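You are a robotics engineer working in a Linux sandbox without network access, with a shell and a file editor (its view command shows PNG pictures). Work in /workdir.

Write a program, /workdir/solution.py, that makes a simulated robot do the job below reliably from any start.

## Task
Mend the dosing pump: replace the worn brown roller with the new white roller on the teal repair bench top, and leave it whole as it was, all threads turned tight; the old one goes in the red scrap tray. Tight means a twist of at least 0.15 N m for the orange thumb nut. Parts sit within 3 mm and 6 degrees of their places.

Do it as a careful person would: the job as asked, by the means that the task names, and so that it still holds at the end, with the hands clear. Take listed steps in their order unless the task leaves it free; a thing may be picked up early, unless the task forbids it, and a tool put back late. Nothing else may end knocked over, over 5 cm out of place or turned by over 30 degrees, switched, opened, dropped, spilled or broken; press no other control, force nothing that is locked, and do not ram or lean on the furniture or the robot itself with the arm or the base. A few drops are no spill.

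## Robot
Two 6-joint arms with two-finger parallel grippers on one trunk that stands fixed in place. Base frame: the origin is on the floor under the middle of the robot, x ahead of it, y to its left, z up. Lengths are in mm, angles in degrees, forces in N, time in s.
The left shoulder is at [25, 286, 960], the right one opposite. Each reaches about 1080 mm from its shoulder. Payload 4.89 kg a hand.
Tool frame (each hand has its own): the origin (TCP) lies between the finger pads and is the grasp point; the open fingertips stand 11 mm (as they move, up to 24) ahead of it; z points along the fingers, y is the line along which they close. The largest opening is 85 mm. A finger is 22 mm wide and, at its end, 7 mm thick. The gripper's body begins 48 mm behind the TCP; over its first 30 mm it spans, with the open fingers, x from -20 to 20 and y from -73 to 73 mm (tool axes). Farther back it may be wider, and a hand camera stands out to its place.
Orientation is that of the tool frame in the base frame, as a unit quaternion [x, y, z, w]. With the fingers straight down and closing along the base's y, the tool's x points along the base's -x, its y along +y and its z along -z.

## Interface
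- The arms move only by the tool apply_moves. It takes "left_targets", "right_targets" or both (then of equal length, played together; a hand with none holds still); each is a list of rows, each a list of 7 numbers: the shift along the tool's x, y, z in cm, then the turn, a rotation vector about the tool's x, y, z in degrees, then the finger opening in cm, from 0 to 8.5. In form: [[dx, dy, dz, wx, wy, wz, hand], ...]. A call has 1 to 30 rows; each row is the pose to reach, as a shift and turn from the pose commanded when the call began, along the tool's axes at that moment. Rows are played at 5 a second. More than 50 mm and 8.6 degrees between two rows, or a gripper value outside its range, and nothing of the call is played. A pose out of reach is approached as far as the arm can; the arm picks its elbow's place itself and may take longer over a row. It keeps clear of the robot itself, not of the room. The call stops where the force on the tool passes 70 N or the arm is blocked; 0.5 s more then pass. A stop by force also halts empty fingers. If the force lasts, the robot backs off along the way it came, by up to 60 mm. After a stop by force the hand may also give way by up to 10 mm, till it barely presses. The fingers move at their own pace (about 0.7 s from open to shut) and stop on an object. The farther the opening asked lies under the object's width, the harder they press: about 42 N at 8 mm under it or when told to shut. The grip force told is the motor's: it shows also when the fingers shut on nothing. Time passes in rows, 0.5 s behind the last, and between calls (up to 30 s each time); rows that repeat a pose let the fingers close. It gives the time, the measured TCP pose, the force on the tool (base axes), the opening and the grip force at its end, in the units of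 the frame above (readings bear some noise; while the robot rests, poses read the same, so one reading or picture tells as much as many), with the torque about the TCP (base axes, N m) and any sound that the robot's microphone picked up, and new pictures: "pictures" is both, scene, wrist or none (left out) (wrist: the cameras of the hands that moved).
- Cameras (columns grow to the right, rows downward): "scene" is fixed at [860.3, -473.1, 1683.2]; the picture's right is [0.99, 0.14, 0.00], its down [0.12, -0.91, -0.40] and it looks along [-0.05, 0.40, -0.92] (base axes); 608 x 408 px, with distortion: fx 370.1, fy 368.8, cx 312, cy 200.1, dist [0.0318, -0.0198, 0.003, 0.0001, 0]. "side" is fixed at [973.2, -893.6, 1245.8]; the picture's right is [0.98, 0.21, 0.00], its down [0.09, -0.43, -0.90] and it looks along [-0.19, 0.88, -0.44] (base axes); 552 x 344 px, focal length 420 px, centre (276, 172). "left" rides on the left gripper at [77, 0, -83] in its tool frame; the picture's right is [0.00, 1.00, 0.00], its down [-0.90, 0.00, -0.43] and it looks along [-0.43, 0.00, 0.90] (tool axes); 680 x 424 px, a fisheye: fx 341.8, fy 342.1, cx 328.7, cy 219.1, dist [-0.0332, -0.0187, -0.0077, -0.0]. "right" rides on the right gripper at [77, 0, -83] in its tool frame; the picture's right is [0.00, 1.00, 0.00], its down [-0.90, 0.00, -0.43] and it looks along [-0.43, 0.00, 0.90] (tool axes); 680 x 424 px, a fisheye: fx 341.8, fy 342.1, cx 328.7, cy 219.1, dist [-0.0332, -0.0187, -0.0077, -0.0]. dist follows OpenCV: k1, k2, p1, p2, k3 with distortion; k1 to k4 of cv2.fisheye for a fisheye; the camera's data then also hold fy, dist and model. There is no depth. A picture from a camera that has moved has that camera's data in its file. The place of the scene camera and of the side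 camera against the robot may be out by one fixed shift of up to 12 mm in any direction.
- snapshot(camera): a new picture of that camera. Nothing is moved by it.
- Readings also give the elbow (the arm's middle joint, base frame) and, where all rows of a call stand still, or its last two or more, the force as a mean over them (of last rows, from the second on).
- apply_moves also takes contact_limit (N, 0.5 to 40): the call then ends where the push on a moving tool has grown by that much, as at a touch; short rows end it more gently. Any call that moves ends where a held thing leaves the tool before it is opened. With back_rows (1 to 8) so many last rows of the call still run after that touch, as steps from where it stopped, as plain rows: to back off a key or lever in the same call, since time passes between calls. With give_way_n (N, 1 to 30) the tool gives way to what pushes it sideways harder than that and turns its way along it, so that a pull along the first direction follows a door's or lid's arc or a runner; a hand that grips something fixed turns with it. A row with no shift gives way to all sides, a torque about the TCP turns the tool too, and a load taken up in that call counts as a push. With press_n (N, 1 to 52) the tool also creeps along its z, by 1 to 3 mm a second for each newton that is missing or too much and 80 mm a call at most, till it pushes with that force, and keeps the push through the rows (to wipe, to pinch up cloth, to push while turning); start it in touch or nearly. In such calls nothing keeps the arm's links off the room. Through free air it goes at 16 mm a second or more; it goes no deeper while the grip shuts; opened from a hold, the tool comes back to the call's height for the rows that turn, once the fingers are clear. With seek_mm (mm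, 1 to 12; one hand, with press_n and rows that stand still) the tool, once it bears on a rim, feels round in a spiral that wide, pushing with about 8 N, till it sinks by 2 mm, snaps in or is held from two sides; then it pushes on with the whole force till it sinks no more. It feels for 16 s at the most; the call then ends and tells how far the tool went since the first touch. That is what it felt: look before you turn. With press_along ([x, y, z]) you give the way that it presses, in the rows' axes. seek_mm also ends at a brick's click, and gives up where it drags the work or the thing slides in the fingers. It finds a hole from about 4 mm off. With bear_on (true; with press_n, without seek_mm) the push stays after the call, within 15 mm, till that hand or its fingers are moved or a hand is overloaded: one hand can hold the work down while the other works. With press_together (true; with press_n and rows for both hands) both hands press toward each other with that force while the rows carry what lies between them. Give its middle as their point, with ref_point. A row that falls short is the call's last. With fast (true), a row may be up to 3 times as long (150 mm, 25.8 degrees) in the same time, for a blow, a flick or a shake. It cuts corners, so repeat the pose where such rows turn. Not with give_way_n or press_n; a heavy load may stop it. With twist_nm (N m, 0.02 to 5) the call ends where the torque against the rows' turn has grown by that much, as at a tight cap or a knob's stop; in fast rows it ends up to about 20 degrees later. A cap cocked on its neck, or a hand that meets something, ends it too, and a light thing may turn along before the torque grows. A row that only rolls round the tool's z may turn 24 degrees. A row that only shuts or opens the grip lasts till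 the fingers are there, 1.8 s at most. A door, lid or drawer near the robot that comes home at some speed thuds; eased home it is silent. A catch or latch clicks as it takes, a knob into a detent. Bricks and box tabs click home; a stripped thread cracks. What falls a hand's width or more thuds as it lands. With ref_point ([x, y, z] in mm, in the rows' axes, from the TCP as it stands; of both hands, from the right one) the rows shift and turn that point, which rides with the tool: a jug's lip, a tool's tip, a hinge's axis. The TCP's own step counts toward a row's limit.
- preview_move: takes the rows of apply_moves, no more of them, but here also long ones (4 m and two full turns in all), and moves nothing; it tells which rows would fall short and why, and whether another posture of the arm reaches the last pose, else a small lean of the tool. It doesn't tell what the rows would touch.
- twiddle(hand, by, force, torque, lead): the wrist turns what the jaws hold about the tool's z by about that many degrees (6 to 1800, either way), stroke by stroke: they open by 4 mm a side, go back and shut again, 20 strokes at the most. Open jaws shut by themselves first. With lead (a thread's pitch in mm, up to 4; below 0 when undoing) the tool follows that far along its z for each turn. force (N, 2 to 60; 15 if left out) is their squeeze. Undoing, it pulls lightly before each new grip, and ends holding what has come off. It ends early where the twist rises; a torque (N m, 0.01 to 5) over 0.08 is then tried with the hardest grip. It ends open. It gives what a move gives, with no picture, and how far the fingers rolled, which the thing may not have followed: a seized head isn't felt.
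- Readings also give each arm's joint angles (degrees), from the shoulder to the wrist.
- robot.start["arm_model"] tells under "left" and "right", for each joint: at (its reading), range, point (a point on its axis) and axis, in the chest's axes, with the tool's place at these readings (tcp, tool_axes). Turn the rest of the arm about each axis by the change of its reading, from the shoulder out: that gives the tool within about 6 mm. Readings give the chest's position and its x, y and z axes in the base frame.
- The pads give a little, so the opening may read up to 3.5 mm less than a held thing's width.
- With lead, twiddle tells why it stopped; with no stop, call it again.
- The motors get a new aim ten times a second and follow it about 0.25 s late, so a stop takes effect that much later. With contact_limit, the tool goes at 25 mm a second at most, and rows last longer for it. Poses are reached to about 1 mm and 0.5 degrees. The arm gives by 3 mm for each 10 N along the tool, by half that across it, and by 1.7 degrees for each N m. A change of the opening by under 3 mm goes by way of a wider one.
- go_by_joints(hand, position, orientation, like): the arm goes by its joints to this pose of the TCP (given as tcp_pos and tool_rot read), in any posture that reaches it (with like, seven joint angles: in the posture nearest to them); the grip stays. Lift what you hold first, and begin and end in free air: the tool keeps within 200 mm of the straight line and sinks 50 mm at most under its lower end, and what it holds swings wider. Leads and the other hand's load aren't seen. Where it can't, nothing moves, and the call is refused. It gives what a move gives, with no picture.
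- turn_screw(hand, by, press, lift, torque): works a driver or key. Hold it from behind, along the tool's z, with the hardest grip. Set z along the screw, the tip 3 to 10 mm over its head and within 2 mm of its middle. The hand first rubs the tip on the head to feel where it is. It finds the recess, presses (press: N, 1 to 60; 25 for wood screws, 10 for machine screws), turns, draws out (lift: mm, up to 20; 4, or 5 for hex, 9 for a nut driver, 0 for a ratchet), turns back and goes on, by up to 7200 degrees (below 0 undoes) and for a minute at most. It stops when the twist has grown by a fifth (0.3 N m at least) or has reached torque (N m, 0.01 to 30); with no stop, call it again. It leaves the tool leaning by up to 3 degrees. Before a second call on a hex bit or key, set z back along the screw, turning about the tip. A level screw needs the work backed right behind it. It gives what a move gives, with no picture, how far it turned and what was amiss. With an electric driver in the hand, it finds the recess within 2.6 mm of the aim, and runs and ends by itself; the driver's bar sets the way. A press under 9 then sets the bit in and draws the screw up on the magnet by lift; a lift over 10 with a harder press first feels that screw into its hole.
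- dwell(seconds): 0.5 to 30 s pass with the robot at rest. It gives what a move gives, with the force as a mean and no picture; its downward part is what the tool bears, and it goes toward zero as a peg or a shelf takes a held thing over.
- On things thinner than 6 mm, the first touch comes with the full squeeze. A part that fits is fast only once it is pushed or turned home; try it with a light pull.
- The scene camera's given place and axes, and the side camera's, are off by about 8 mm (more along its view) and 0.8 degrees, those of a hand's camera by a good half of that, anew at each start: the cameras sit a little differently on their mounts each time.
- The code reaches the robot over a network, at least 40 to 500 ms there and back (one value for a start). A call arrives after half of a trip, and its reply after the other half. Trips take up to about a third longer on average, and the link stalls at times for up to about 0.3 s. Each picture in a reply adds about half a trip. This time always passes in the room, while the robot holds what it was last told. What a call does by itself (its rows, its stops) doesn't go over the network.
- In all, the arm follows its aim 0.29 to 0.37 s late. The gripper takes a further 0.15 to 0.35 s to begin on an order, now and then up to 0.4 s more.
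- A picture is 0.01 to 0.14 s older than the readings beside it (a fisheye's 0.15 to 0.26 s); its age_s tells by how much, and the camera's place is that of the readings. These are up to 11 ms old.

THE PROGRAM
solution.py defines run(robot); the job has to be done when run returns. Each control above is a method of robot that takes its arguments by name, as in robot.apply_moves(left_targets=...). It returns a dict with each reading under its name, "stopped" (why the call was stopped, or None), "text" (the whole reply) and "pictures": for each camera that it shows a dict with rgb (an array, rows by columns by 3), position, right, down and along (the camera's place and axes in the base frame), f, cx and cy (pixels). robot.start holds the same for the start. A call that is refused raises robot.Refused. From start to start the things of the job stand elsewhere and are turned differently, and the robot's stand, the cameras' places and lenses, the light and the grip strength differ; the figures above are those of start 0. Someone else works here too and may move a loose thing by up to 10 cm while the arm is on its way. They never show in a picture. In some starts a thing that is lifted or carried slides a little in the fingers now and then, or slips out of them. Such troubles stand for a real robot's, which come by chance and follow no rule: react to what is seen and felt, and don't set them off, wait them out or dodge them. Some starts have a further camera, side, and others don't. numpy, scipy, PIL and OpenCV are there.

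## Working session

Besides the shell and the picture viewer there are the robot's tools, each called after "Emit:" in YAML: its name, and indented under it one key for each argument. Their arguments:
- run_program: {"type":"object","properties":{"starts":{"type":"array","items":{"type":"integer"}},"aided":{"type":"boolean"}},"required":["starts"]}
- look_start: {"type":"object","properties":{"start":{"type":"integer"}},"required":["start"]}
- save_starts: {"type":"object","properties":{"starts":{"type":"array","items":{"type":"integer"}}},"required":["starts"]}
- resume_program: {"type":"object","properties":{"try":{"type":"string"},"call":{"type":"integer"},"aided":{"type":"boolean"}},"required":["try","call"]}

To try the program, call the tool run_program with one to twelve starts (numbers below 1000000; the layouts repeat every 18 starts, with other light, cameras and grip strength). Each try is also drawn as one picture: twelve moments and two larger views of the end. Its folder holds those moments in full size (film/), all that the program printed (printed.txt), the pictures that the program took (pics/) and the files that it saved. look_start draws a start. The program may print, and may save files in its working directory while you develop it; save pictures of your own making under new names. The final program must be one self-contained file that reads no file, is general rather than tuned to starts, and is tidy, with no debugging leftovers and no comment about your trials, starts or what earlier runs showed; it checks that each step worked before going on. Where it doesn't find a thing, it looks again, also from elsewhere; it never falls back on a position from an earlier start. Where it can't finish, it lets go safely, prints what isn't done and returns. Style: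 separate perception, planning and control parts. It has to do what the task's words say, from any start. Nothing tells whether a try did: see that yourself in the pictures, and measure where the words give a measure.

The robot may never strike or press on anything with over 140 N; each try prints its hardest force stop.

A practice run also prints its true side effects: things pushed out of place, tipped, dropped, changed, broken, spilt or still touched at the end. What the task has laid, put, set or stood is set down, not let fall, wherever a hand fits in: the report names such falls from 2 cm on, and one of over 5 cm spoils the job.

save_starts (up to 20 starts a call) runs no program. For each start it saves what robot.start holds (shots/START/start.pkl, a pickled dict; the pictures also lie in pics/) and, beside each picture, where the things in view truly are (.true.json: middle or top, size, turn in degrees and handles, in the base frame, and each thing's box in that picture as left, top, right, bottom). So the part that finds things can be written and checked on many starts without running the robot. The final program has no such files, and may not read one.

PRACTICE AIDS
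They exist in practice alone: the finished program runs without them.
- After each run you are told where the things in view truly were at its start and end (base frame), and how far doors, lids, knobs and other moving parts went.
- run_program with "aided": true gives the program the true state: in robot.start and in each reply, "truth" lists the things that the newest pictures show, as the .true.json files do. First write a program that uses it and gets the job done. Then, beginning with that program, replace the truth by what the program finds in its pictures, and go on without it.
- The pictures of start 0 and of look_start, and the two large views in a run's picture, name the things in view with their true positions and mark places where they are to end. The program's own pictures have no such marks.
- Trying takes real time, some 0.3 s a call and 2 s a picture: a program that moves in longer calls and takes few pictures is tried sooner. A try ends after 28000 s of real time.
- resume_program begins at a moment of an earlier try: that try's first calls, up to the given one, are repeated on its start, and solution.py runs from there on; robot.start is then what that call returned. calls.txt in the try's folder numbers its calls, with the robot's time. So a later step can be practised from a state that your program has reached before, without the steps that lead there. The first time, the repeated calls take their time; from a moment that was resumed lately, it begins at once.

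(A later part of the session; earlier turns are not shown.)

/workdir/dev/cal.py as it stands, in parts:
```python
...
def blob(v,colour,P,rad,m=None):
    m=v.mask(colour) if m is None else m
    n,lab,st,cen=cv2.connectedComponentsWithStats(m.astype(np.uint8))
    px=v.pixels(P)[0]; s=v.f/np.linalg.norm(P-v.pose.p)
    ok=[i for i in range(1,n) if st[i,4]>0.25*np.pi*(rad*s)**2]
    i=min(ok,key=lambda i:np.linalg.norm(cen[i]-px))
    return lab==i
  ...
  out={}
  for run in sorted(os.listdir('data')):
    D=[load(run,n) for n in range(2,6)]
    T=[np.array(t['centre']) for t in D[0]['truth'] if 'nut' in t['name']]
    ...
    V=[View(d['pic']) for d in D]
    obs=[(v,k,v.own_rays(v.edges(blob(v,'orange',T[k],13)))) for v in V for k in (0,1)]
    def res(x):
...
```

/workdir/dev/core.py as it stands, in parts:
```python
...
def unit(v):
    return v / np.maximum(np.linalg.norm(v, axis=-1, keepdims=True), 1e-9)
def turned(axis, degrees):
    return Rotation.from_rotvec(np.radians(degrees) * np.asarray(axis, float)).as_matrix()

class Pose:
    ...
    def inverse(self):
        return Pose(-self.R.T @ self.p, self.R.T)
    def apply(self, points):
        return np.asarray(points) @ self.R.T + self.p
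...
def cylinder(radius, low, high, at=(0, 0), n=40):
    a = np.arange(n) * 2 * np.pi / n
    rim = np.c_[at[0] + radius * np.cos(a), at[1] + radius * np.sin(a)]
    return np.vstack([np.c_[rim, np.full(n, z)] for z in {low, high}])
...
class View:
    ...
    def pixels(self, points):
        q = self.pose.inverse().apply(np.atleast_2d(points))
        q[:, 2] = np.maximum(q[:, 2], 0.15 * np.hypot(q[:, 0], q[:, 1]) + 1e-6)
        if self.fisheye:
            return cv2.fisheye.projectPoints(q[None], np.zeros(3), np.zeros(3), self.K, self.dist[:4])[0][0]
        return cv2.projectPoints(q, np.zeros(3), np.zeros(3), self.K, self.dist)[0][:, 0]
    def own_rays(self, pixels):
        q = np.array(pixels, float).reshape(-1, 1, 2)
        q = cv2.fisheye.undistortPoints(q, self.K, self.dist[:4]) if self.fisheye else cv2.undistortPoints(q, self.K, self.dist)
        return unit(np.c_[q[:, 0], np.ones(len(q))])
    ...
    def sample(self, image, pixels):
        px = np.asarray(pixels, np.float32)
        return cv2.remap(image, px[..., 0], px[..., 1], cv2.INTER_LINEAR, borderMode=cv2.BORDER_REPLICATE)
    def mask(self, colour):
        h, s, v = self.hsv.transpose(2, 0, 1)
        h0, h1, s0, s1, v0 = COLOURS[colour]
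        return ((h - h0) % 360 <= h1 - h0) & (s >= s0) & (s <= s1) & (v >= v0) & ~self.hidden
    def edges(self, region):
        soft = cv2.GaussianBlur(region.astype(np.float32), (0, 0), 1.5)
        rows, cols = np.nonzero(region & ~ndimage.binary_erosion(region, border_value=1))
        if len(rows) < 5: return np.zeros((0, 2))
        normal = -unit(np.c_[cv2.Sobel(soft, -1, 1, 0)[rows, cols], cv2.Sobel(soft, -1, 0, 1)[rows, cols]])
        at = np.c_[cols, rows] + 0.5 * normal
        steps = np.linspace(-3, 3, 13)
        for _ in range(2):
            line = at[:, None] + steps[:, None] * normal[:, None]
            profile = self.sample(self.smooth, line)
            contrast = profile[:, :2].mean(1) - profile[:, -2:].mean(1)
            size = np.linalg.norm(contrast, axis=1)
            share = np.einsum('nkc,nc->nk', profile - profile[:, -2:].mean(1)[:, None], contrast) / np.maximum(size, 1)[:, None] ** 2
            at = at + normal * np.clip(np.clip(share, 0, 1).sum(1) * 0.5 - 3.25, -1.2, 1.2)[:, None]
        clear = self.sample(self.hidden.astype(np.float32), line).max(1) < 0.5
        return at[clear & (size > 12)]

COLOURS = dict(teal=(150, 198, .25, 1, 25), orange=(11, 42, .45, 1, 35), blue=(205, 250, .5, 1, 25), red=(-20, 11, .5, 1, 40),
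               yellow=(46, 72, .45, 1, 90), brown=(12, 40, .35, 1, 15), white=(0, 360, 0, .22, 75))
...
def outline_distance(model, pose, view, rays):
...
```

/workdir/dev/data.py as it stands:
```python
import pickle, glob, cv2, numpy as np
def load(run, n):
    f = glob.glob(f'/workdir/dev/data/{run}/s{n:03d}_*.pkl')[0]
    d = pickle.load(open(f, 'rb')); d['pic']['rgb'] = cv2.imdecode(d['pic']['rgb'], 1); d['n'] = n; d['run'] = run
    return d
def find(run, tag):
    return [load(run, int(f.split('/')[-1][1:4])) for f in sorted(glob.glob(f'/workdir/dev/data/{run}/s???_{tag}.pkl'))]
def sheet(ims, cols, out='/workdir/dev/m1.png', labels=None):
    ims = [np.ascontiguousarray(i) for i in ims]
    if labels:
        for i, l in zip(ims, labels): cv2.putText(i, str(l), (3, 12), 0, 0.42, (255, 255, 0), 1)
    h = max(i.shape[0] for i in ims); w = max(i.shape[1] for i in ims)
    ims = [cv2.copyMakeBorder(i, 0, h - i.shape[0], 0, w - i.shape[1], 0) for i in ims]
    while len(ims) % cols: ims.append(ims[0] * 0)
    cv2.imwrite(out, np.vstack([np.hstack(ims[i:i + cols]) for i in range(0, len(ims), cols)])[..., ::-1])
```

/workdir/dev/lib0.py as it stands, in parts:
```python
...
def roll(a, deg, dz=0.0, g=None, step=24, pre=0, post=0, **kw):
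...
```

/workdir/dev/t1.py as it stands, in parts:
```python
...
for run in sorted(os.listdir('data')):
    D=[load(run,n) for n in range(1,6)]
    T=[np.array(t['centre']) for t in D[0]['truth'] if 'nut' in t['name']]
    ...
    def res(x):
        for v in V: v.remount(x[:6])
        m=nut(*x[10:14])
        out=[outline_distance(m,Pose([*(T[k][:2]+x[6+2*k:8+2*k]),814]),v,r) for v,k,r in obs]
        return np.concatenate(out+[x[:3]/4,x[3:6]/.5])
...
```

```bash
cd /workdir/dev; cat > t2.py <<'E'
from cal import *
CAL=pickle.load(open('cal.pkl','rb'))
def draw(im,v,pts,col,s):
    # hull outline of a convex solid
    q=v.pose.inverse().apply(pts); w=unit(q.mean(0)); u=unit(np.cross(Y,w)); B=np.array([u,np.cross(w,u),w]).T
    f=(q@B); f=f[:,:2]/f[:,2:]
    h=cv2.convexHull(f.astype(np.float32),returnPoints=False)[:,0]; a=pts[h]; b=np.roll(a,-1,0)
    P=(a[:,None]+np.linspace(0,1,8)[:,None]*(b-a)[:,None]).reshape(-1,3)
    px=(v.pixels(P)+.5)*s-.5
    cv2.polylines(im,[(px*16).astype(np.int32)],True,col,1,cv2.LINE_AA,4)
def tip(w): return np.interp(w,[0,20,26,56,70,85],[24,24,23.7,19.9,16.5,11.3])
def gripper(w):
    t=tip(w); out=[]
    for s in (-1,1):
        out.append(box((-11,11),(s*w/2,s*(w/2+7)),(t-38,t)))
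        out.append(np.vstack([box((-11,11),(s*(w/2+6),s*(w/2+9)),(t-8,)),box((-14,14),(s*(w/2+6),s*(w/2+26)),(t-42,t-50))]))
    return out
if __name__=='__main__':
    ims=[]
    for n in (2,7,31,50):
        d=load('r7_4',n); v=View(d['pic'],CAL['r7_4'][0]); s=1.5
        im=cv2.resize(v.rgb,None,fx=s,fy=s,interpolation=cv2.INTER_CUBIC); im=(255*(im/255.)**.6).astype(np.uint8)
        T=Pose(d['p'],d['R'])
        for g in gripper(d['w']): draw(im,v,T.apply(g),(255,255,0),s)
        ims.append(im[::-1,::-1][:400]); print(d['w'],(T.inverse()*v.stated).p,(T.inverse()*v.stated).R.round(3))
    sheet(ims,2)
E
python3 t2.py
```

```text
85.3 [ 76.92261661   0.25874976 -82.14234049] [[-0.001 -0.903 -0.43 ]
 [ 1.    -0.001 -0.001]
 [ 0.    -0.43   0.903]]
25.8 [ 76.87661641   0.39417755 -82.2576469 ] [[ 0.001 -0.903 -0.43 ]
 [ 1.     0.002  0.   ]
 [ 0.001 -0.43   0.903]]
40.6 [ 76.92230438   0.55786157 -82.04381683] [[-0.001 -0.902 -0.431]
 [ 1.    -0.    -0.001]
 [ 0.001 -0.431  0.902]]
18.8 [ 76.81074408   0.58889113 -82.25845125] [[ 0.001 -0.902 -0.431]
 [ 1.     0.002 -0.001]
 [ 0.001 -0.431  0.902]]
```

View /workdir/dev/m1.png

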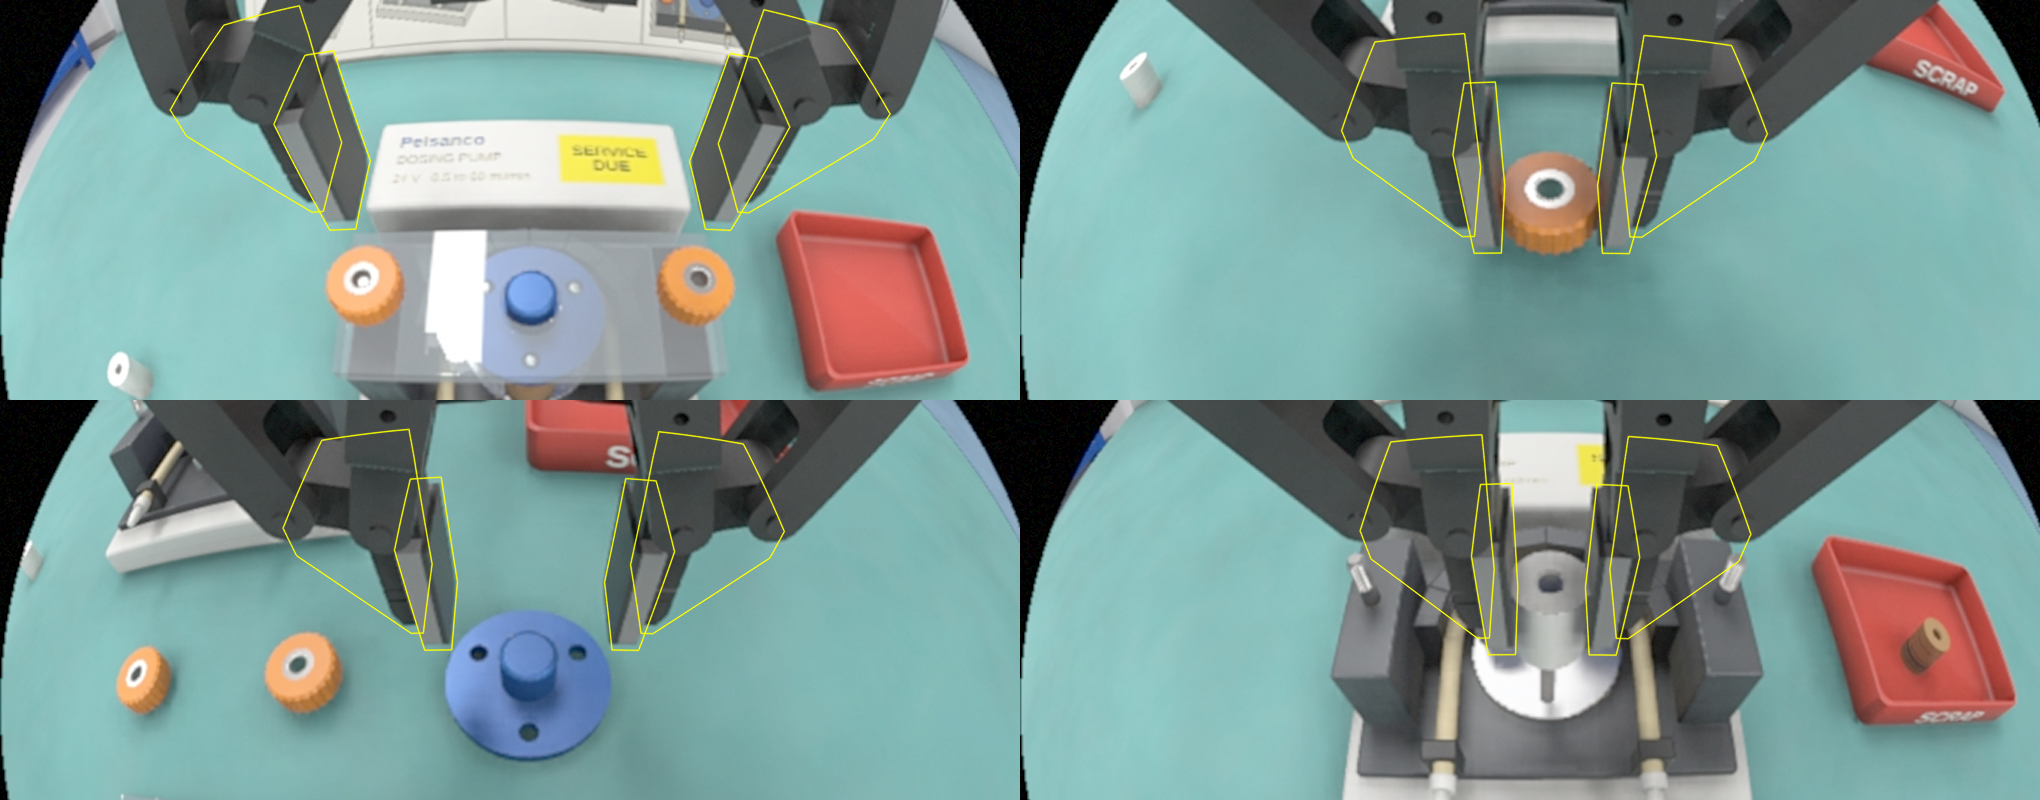

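```bash
cd /workdir/dev; cat > a.py <<'E'
from cal import *
for s in (0,1,2,3,4,5,15):
    st=pickle.load(open(f'/workdir/shots/{s}/start.pkl','rb')); v=View(st['pictures']['right'])
    T=Pose(st['right_tcp_pos'],Rotation.from_quat(st['right_tool_rot']).as_matrix())
    o=T.inverse()*v.stated; print(s,o.p.round(2),o.R[:,2].round(4),st['right_tool_rot'])
for n in list(range(1,12))+[36,41,44,50,51,75,76,77]:
    d=load('r7_4',n); v=View(d['pic']); o=Pose(d['p'],d['R']).inverse()*v.stated
    print(n,d['tag'],o.p.round(2),o.R[:,2].round(4),'dworld',(d['R']@(o.p-[77,0,-83])).round(2),d['pic']['age_s'])
E
python3 a.py; ls ../runs | tail -30; cat ../start0/pics/000_right.json
```

```text
0 [ 76.9   0.2 -82.4] [-4.308e-01 -3.000e-04  9.025e-01] [0.0, 1.0, 0.0, 0.0]
1 [ 77.    0.4 -82.4] [-0.4313 -0.0011  0.9022] [0.0, 1.0, 0.0, 0.0]
2 [ 77.    0.2 -82.8] [-0.4307  0.0011  0.9025] [0.0, 1.0, 0.0, 0.0]
3 [ 77.2   0.2 -81.9] [-4.308e-01 -5.000e-04  9.024e-01] [0.0, 1.0, 0.0, 0.0]
4 [ 77.04   0.14 -82.55] [-4.301e-01  8.000e-04  9.028e-01] [0.0, 1.0, -0.001, 0.001]
5 [ 76.8   0.6 -82.2] [-4.294e-01  7.000e-04  9.031e-01] [0.0, 1.0, 0.0, 0.0]
15 [ 77.    0.  -82.4] [-4.302e-01 -8.000e-04  9.027e-01] [0.0, 1.0, 0.0, 0.0]
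1 pump_high [ 77.08   0.69 -82.56] [-0.4309 -0.0029  0.9024] dworld [-0.54  0.43 -0.44] 0.233
2 pump [ 76.92   0.26 -82.14] [-4.299e-01 -6.000e-04  9.029e-01] dworld [-0.13  0.24 -0.86] 0.228
3 pump [ 76.5   -0.12 -82.04] [-0.4299  0.0017  0.9029] dworld [-0.27  0.44 -0.96] 0.232
4 pump [ 77.07  -0.24 -82.24] [-4.307e-01  8.000e-04  9.025e-01] dworld [-0.22 -0.12 -0.76] 0.214
5 pump [ 76.87  -0.19 -82.06] [-0.4309  0.0019  0.9024] dworld [-0.22  0.05 -0.94] 0.228
6 nut_lifted [ 77.     0.31 -82.04] [-4.312e-01  5.000e-04  9.023e-01] dworld [-0.22  0.22 -0.96] 0.23
7 nut_held [ 76.88   0.39 -82.26] [-0.4297  0.      0.903 ] dworld [-0.19  0.37 -0.74] 0.225
8 nut_parked30 [ 76.81   0.32 -82.46] [-4.297e-01  5.000e-04  9.030e-01] dworld [-0.09  0.37 -0.54] 0.22
9 nut_parked70 [ 76.73   0.25 -82.26] [-4.298e-01  3.000e-04  9.029e-01] dworld [ 0.01  0.37 -0.74] 0.214
10 nut_lifted [ 76.66   0.1  -82.06] [-0.431  -0.0018  0.9024] dworld [ 0.17  0.31 -0.94] 0.218
11 nut_held [ 76.87   0.74 -82.46] [-0.4309 -0.0015  0.9024] dworld [-0.43  0.61 -0.54] 0.222
36 worn_pre1 [ 76.89   0.26 -82.17] [-0.4297  0.      0.903 ] dworld [ 0.11  0.48 -0.73] 0.232
41 tray_over [ 77.16   0.29 -82.48] [-4.310e-01  2.000e-04  9.023e-01] dworld [ 0.04  0.29 -0.54] 0.216
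44 pin [ 76.81   0.16 -82.06] [-0.4309 -0.001   0.9024] dworld [ 0.02  0.25 -0.94] 0.221
50 white_over [ 76.81   0.59 -82.26] [-4.313e-01 -6.000e-04  9.022e-01] dworld [-0.28  0.55 -0.74] 0.207
51 white_touch [ 76.67   0.45 -82.26] [-4.311e-01 -5.000e-04  9.023e-01] dworld [-0.08  0.55 -0.74] 0.206
75 nut_over [ 76.67  -0.15 -82.23] [-0.4286  0.0017  0.9035] dworld [-0.36  0.   -0.77] 0.213
76 nut_touch [ 76.51  -0.18 -82.58] [-0.4283 -0.0019  0.9036] dworld [-0.52 -0.04 -0.41] 0.228
77 screw [ 76.76  -0.36 -82.02] [-0.4306  0.0014  0.9025] dworld [-0.34  0.27 -0.98] 0.21
002_start0
003_start0
004_start0
005_start0
005_start1
006_start0
006_start10
006_start15
006_start16
006_start4
006_start5
007_start0
007_start15
007_start4
007_start5
008_start1
008_start10
008_start11
008_start12
008_start13
008_start2
008_start3
008_start5
008_start6
008_start7
008_start8
008_start9
{"position": [510.1, -355.8, 1153.6], "right": [0.0011, 1.0, 0.0001], "down": [0.9025, -0.001, 0.4308], "along": [0.4308, -0.0003, -0.9025], "f": 341.8, "cx": 328.7, "cy": 219.1, "fy": 342.1, "dist": [-0.0332, -0.0187, -0.0077, -0.0], "model": "fisheye", "age_s": 0.174}
```

```bash
cd /workdir/dev; cat > t3.py <<'E'
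from t2 import *
def mk(run,n):
    d=load(run,n); v=View(d['pic'],CAL[run][0]); v.d=d
    T=v.stated*Pose([77,0,-83],np.array([[0,1,0],[-.9025,0,-.4307],[-.4307,0,.9025]]).T).inverse(); v.tool=T
    m=np.zeros(v.hidden.shape,np.uint8)
    for g in gripper(d['w']): cv2.fillConvexPoly(m,cv2.convexHull(v.pixels(T.apply(g)).round().astype(np.int32)),1)
    v.hidden=m>0
    return v
def tru(v,name,z=1e9):
    return [np.array(t['centre'],float) for t in v.d['truth'] if name in t['name'] and 'centre' in t and t['centre'][2]<z]
def show(items,s=3,half=85,cols=4):
    ims=[]
    for v,model,pose,px in items:
        im=cv2.resize(v.rgb,None,fx=s,fy=s,interpolation=cv2.INTER_CUBIC); im=(255*(im/255.)**.7).astype(np.uint8)
        for g in model['solids']+[h for _,h in model['holes']]: draw(im,v,pose.apply(g),(255,255,0),s)
        for p in (px+.5)*s-.5: cv2.circle(im,(int(p[0]),int(p[1])),1,(255,0,255),-1)
        x,y=(v.pixels(pose.p)[0]*s).astype(int); h=int(half*s); im=cv2.copyMakeBorder(im,h,h,h,h,0)
        ims.append(im[y:y+2*h,x:x+2*h][::-1,::-1])
    sheet(ims,cols)
def disc(R=27,t=6,rh=3.3,rp=19,kr=9):
    return dict(solids=[cylinder(R,0,t),cylinder(kr,t,20)],holes=[(1,cylinder(rh,t,t,at=rp*np.array([np.sin(a),-np.cos(a)]),n=16)) for a in np.radians([0,120,240])])
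if __name__=='__main__':
  items=[]
  for run in ('r7_0','r7_4'):
    for ns,z in (((24,25,26),799),((31,32,54,55),740)):
        V=[mk(run,n) for n in ns]; P=tru(V[0],'disc')[0]
        E=[v.edges(blob(v,'blue',P,20)) for v in V]; Rr=[v.own_rays(e) for v,e in zip(V,E)]
        pose=lambda x:Pose([P[0]+x[0],P[1]+x[1],z],turned(Z,-45+x[2]))
        s=least_squares(lambda x:np.concatenate([outline_distance(disc(*x[3:]),pose(x),v,r) for v,r in zip(V,Rr)]),[0,0,0,27,6,3.3,19],loss='soft_l1',f_scale=.5)
        print(run,'disc',pose(s.x).p.round(2),s.x.round(2),np.median(abs(s.fun)).round(2)); items.append((V[0],disc(*s.x[3:]),pose(s.x),E[0]))
    for ns,z,name,col,zz in (((45,46,47),740,'white','white',770),((33,34,36),773,'brown','brown',1e9)):
        V=[mk(run,n) for n in ns]; P=tru(V[0],name,zz)[0]
        E=[v.edges(ndimage.binary_fill_holes(blob(v,col,P,9))) for v in V]; Rr=[v.own_rays(e) for v,e in zip(V,E)]
        pose=lambda x:Pose([P[0]+x[0],P[1]+x[1],z]); mod=lambda x:dict(solids=[cylinder(x[2],0,x[3])],holes=[])
        s=least_squares(lambda x:np.concatenate([outline_distance(mod(x),pose(x),v,r) for v,r in zip(V,Rr)]),[0,0,9.7,26],loss='cauchy',f_scale=.5)
        print(run,name,pose(s.x).p.round(2),s.x.round(2),np.median(abs(s.fun)).round(2)); items.append((V[0],mod(s.x),pose(s.x),E[0]))
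  show(items,half=70)
E
python3 t3.py
```

```text
r7_0 disc [ 886.84 -149.66  799.  ] [ 0.84  1.34 -0.09 27.58  2.46  1.76 19.28] 0.34
r7_0 disc [ 897.36 -344.94  740.  ] [ 1.36  1.06 -0.18 27.51  1.68  2.87 19.42] 0.38
r7_0 white [714.12  -9.14 740.  ] [ 0.12 -0.14  9.83 26.2 ] 0.27
r7_0 brown [ 872.34 -164.07  773.  ] [-0.66 -0.07  9.78 25.85] 0.51
r7_4 disc [ 851.63 -255.8   799.  ] [ 0.63  1.2  -0.05 27.69  1.28  1.87 19.32] 0.4
r7_4 disc [ 863.32 -449.64  740.  ] [ 1.32  1.36 -0.23 27.73  0.48  2.92 19.43] 0.37
r7_4 white [ 673.56 -107.07  740.  ] [-0.44 -0.07  9.84 26.36] 0.27
r7_4 brown [ 836.7  -270.41  773.  ] [-0.3  -0.41  9.87 26.08] 0.38
```

View /workdir/dev/m1.png

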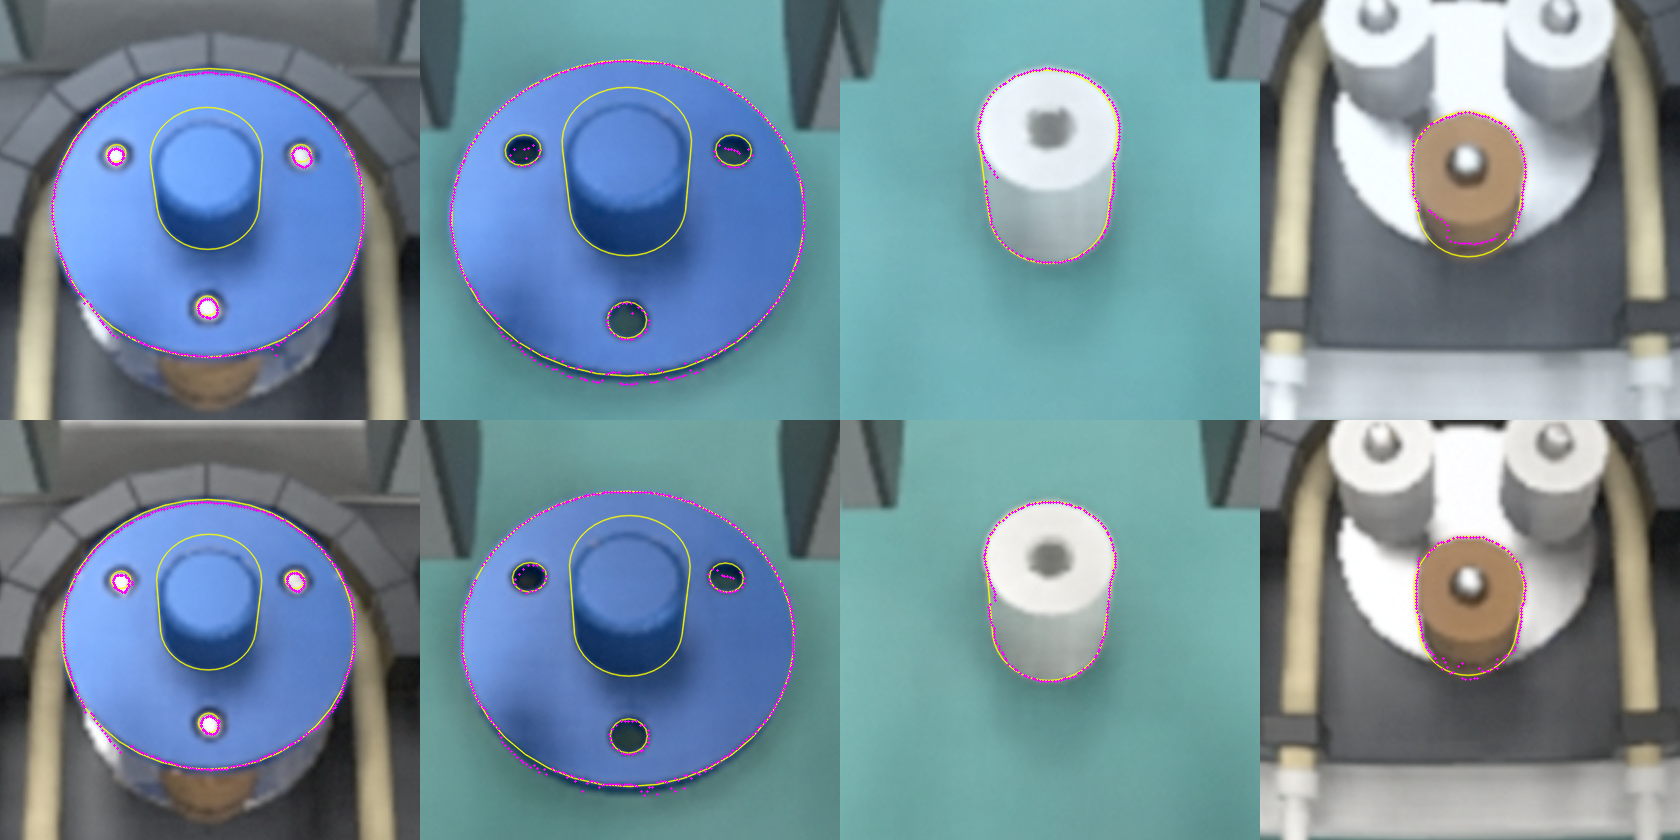

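```bash
cd /workdir/dev; python3 - <<'E'
s=open('core.py').read()
a=s.index("    def edges(self, region):"); b=s.index("COLOURS = dict")
s=s[:a]+'''    def edges(self, region, colour):
        soft = cv2.GaussianBlur(region.astype(np.float32), (0, 0), 1.5)
        rows, cols = np.nonzero(region & ~ndimage.binary_erosion(region, border_value=1))
        if len(rows) < 5: return np.zeros((0, 2))
        normal = -unit(np.c_[cv2.Sobel(soft, -1, 1, 0)[rows, cols], cv2.Sobel(soft, -1, 0, 1)[rows, cols]])
        steps = np.arange(-5, 4.6, 0.5)
        line = np.c_[cols, rows][:, None] + steps[:, None] * normal[:, None]
        fall = np.maximum(-np.diff(self.sample(self.smooth, line) @ CONTRAST[colour], axis=1), 0)
        peak = 3 + fall[:, 3:-3].argmax(1)
        weight = fall * (np.abs(np.arange(fall.shape[1]) - peak[:, None]) <= 3)
        offset = weight @ (steps[1:] - 0.25) / np.maximum(weight.sum(1), 1e-6)
        clear = self.sample(self.hidden.astype(np.float32), line[:, 8:-2]).max(1) < 0.5
        return (np.c_[cols, rows] + offset[:, None] * normal)[clear & (weight.sum(1) > 6)]

CONTRAST = dict(teal=(-1, .5, .4), orange=(1, 0, -1), blue=(0, -1, 1), red=(1, -1, 0), yellow=(.5, .5, -1), brown=(1, 0, -1), white=(1, -.25, -.25), clear=(1, -.3, -.25))
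'''+s[b:]
open('core.py','w').write(s)
s=open('cal.py').read().replace("T[k],13)))","T[k],13),'orange'))"); open('cal.py','w').write(s)
s=open('t3.py').read().replace("blob(v,'blue',P,20))","blob(v,'blue',P,20),'blue')").replace("blob(v,col,P,9)))","blob(v,col,P,9)),col)").replace("[cylinder(R,0,t),cylinder(kr,t,20)]","[cylinder(R,t,t),cylinder(8,t,20)]").replace("[0,0,0,27,6,3.3,19]","[0,0,0,27,4,3.,19]"); open('t3.py','w').write(s)
s=open('t1.py').read().replace("T[k],13)))","T[k],13),'orange'))").replace("range(1,6)","range(2,6)").replace("sorted(os.listdir('data'))","['r7_0','r7_4','r7_15','r8_8','r8_12']").replace("Pose([*(T[k][:2]+x[6+2*k:8+2*k]),814])","Pose([*(np.mean(T,0)[:2]+x[6:8]+np.array([1,-1])*56/2**.5*(2*k-1)),814])"); open('t1.py','w').write(s)
E
python3 t1.py | cut -c1-50,120-; python3 cal.py; python3 t3.py
```

```text
r7_0   mount [-2.1   1.14  4.33  0.15  0.31 -0.2 ] -49.09 shape [12.99  8.55  6.    1.1 ] med 0.24 t 3.2
r7_4   mount [ 2.08  1.68 -6.13  0.63 -0.46  0.06]] sep 149.09 yaw -32.22 shape [12.97  8.63  6.    1.02] med 0.24 t 2.7
r7_15  mount [ 2.93  0.1  -5.78 -0.5   0.15 -0.22].07 shape [12.93  8.76  6.    0.96] med 0.21 t 2.9
r8_8   mount [-1.83 -1.1   2.   -0.39 -0.03 -0.4 ] -55.26 shape [12.91  8.76  5.98  1.  ] med 0.23 t 3.1
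r8_12  mount [-1.7 -4.8 -0.4 -0.2 -0.1 -0.1] err [5 shape [13.01  8.75  5.95  0.87] med 0.26 t 2.6
r7_0   [-2.09  1.18  4.3   0.17  0.31 -0.19] [ 886.11 -150.61  814.  ] 0.25
r7_15  [ 2.93  0.35 -5.88 -0.42  0.15 -0.21] [ 886.11 -221.91  814.  ] 0.22
r7_4   [ 2.08  1.79 -6.17  0.67 -0.46  0.06] [ 850.54 -256.83  814.  ] 0.25
r7_5   [-2.18  2.69 -3.09 -0.18 -0.53 -0.16] [ 885.78 -150.18  814.  ] 0.23
r8_1   [-11.14  -0.3    1.73  -0.06   0.09   0.17] [ 886.   -150.71  814.  ] 0.32
r8_10  [2.17 1.14 5.93 0.02 0.32 0.31] [ 885.98 -150.28  814.  ] 0.23
r8_11  [ 1.28  1.33 -3.3   0.05 -0.25 -0.16] [ 885.72 -150.81  814.  ] 0.23
r8_12  [-1.71 -4.84 -0.34 -0.2  -0.1  -0.1 ] [ 885.87 -151.07  814.  ] 0.27
r8_13  [-1.59  0.17 -1.25 -0.24  0.14  0.35] [ 886.06 -151.18  814.  ] 0.23
r8_2   [-0.92 -1.62  3.85  0.47  0.13 -0.26] [ 885.93 -150.15  814.  ] 0.25
r8_3   [-0.05 -1.86 -1.56  0.08 -0.45 -0.3 ] [ 885.79 -151.13  814.  ] 0.24
r8_5   [-3.05  2.27 -2.98 -0.31 -0.26 -0.13] [ 885.8  -150.26  814.  ] 0.27
r8_6   [-4.13  0.36 -1.5  -0.27 -0.09  0.19] [ 886.68 -150.55  814.  ] 0.24
r8_7   [ 0.03  7.71  4.14 -0.24  0.03 -0.13] [ 885.93 -150.57  814.  ] 0.23
r8_8   [-1.83 -0.86  1.88 -0.3  -0.04 -0.4 ] [ 886.15 -150.53  814.  ] 0.25
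r8_9   [-1.6   2.27 -1.24 -0.08  0.36 -0.18] [ 886.37 -150.54  814.  ] 0.22
r7_0 disc [ 885.11 -151.56  799.  ] [-0.89 -0.56 -0.03 26.9   6.95  2.87 18.69] 0.32
r7_0 disc [ 895.87 -346.5   740.  ] [-0.13 -0.5   0.15 26.91  5.54  2.82 18.78] 0.29
r7_0 white [714.06  -9.2  740.  ] [ 0.06 -0.2   9.91 26.15] 0.29
r7_0 brown [ 872.38 -164.02  773.  ] [-6.200e-01 -2.000e-02  9.710e+00  2.587e+01] 0.7
r7_4 disc [ 850.35 -257.04  799.  ] [-0.65 -0.04  0.05 27.29  4.66  2.96 18.96] 0.32
r7_4 disc [ 861.02 -451.81  740.  ] [-0.98 -0.81  0.09 26.82  6.42  2.81 18.72] 0.27
r7_4 white [ 673.51 -107.15  740.  ] [-0.49 -0.15  9.89 26.4 ] 0.23
r7_4 brown [ 836.57 -270.53  773.  ] [-0.43 -0.53  9.73 26.37] 0.53
```

View /workdir/dev/m1.png

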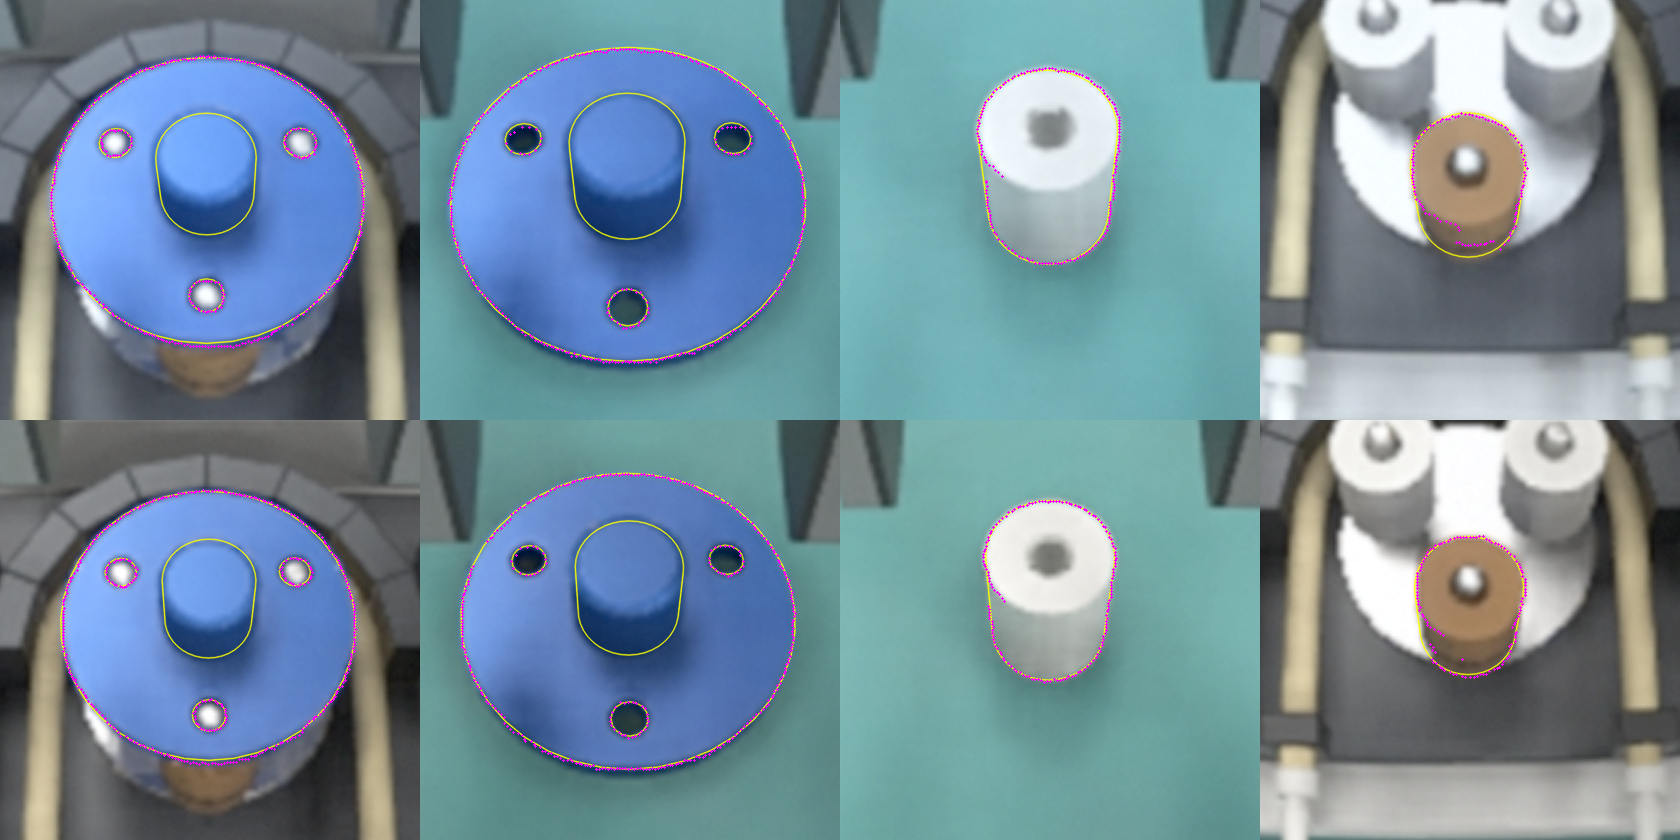

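```bash
cd /workdir/dev; cat > t4.py <<'E'
from t3 import *
def rbox(x,y,z,r):
    out=[]
    for sx,cx in ((-1,x[0]+r),(1,x[1]-r)):
        for sy,cy in ((-1,y[0]+r),(1,y[1]-r)):
            for a in np.radians([0,30,60,90]):
                for zz in z: out.append((cx+sx*r*np.cos(a),cy+sy*r*np.sin(a),zz))
    return np.array(out)
def pump(x,cover=True):
    bu,bv0,bv1,bz,hu,hv0,hv1,hz,pu1,pv0,pv1=x
    s=[rbox((-bu,bu),(bv0,bv1),(0,bz),3),rbox((-hu,hu),(hv0,hv1),(bz,hz),3),box((-pu1,-44),(pv0,pv1),(20,65)),box((44,pu1),(pv0,pv1),(20,65))]
    if cover: s+=[box((-68,68),(-28,28),(65,74)),cylinder(13,79.3,88,(-56,0)),cylinder(13,79.3,88,(56,0))]
    return dict(solids=s,holes=[])
if __name__=='__main__':
    obs=[]
    for run,ns in (('r7_0',(1,2,3,4,5)),('r7_4',(1,2,3,4,5,24,33)),('r8_11',(1,2,3,4,5))):
        P=Pose(CAL[run][1]-[0,0,74],turned(Z,-45))
        for n in ns:
            v=mk(run,n); e=v.edges(v.mask('teal'),'teal'); obs.append([v,P,e,n<20])
    x=np.array([75,-58,112,14,70,52,110,70,68,-22,22.])
    for lim in (12,6,3,2):
        sel=[]
        for v,P,e,c in obs:
            r=v.own_rays(e); d=outline_distance(pump(x,c),P,v,r); sel.append(abs(d)<lim)
        RR=[o[0].own_rays(o[2][k][::3]) for o,k in zip(obs,sel)]
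        s=least_squares(lambda x:np.concatenate([outline_distance(pump(x,c),P,v,r) for (v,P,e,c),r in zip(obs,RR)]),x,loss='cauchy',f_scale=lim/4,max_nfev=8); x=s.x; print(x.round(1),np.median(abs(s.fun)))
    ims=[]
    for i in (6,7,8,11):
        v,P,e,c=obs[i]; s=1.5
        im=cv2.resize(v.rgb,None,fx=s,fy=s,interpolation=cv2.INTER_CUBIC); im=(255*(im/255.)**.7).astype(np.uint8)
        for g in pump(x,c)['solids']: draw(im,v,P.apply(g),(255,255,0),s)
        for p in (e[sel[i]]+.5)*s-.5: cv2.circle(im,(int(p[0]),int(p[1])),1,(255,0,255),-1)
        ims.append(im[::-1,::-1][:,180:880])
    sheet(ims,2)
E
python3 t4.py
```

```text
[ 75.3 -60.2 114.2  19.1  67.5  53.7 108.6  67.4  68.9 -24.1  23. ] 0.5594696057730317
[ 75.3 -60.1 117.8  18.9  68.8  54.3 109.3  63.8  65.7 -27.5  26.2] 0.4023796606250727
[ 75.3 -60.1 117.8  18.9  69.3  54.4 109.3  62.7  65.5 -27.7  27.6] 0.3608731113030146
[ 75.3 -60.1 117.8  18.9  69.9  54.5 109.6  61.2  65.5 -27.7  27.8] 0.3424182302241441
```

View /workdir/dev/m1.png

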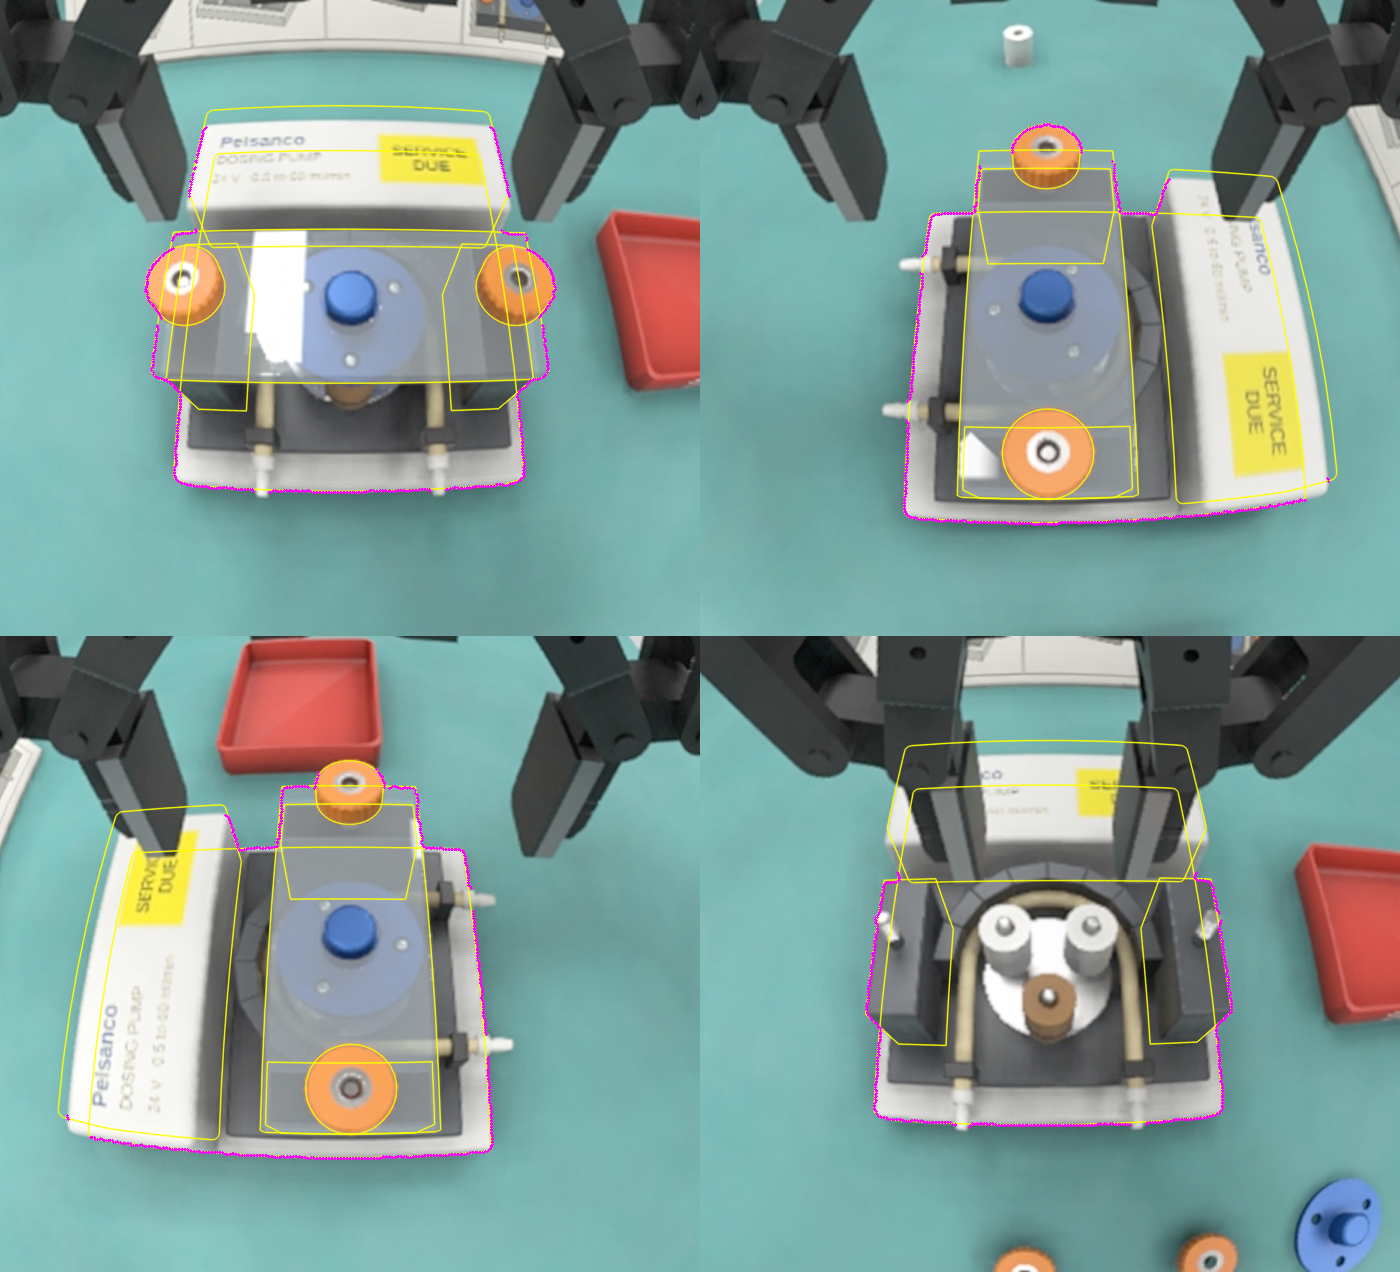

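```bash
cd /workdir/dev; sed -i 's/x=np.array(\[75,-58,112,14,70,52,110,70,68,-22,22.\])/x=np.array([75,-60,110,19,74,54,110,52,65.5,-27.7,27.7])/; s/for lim in (12,6,3,2)/for lim in (6,4,2)/' t4.py; cat >> t4.py <<'E'
    L=[]
    for v,P,e,c in obs:
        try: m=ndimage.binary_fill_holes(blob(v,'yellow',P.apply([45,80,52]),12))
        except ValueError: continue
        L.append((v,P,v.own_rays(v.edges(m,'yellow'))))
    s=least_squares(lambda x:np.concatenate([outline_distance(dict(solids=[box(x[:2],x[2:4],x[4:])],holes=[]),P,v,r) for v,P,r in L]),[20,65,65,98,52],loss='cauchy',f_scale=1); print('label',s.x.round(2),np.median(abs(s.fun)))
E
python3 t4.py
```

```text
[ 75.3 -60.1 107.1  18.9  75.1  56.6 112.2  48.7  65.5 -27.7  27.6] 0.38679363605155004
[ 75.3 -60.1 107.2  18.9  75.1  56.6 112.2  48.6  65.5 -27.6  27.7] 0.3744676772565896
[ 75.3 -60.1 107.2  18.9  75.1  56.5 112.2  48.7  65.5 -27.7  27.8] 0.3638816878576989
label [14.4  63.03 68.98 99.62 51.39] 0.36054094276639326
```

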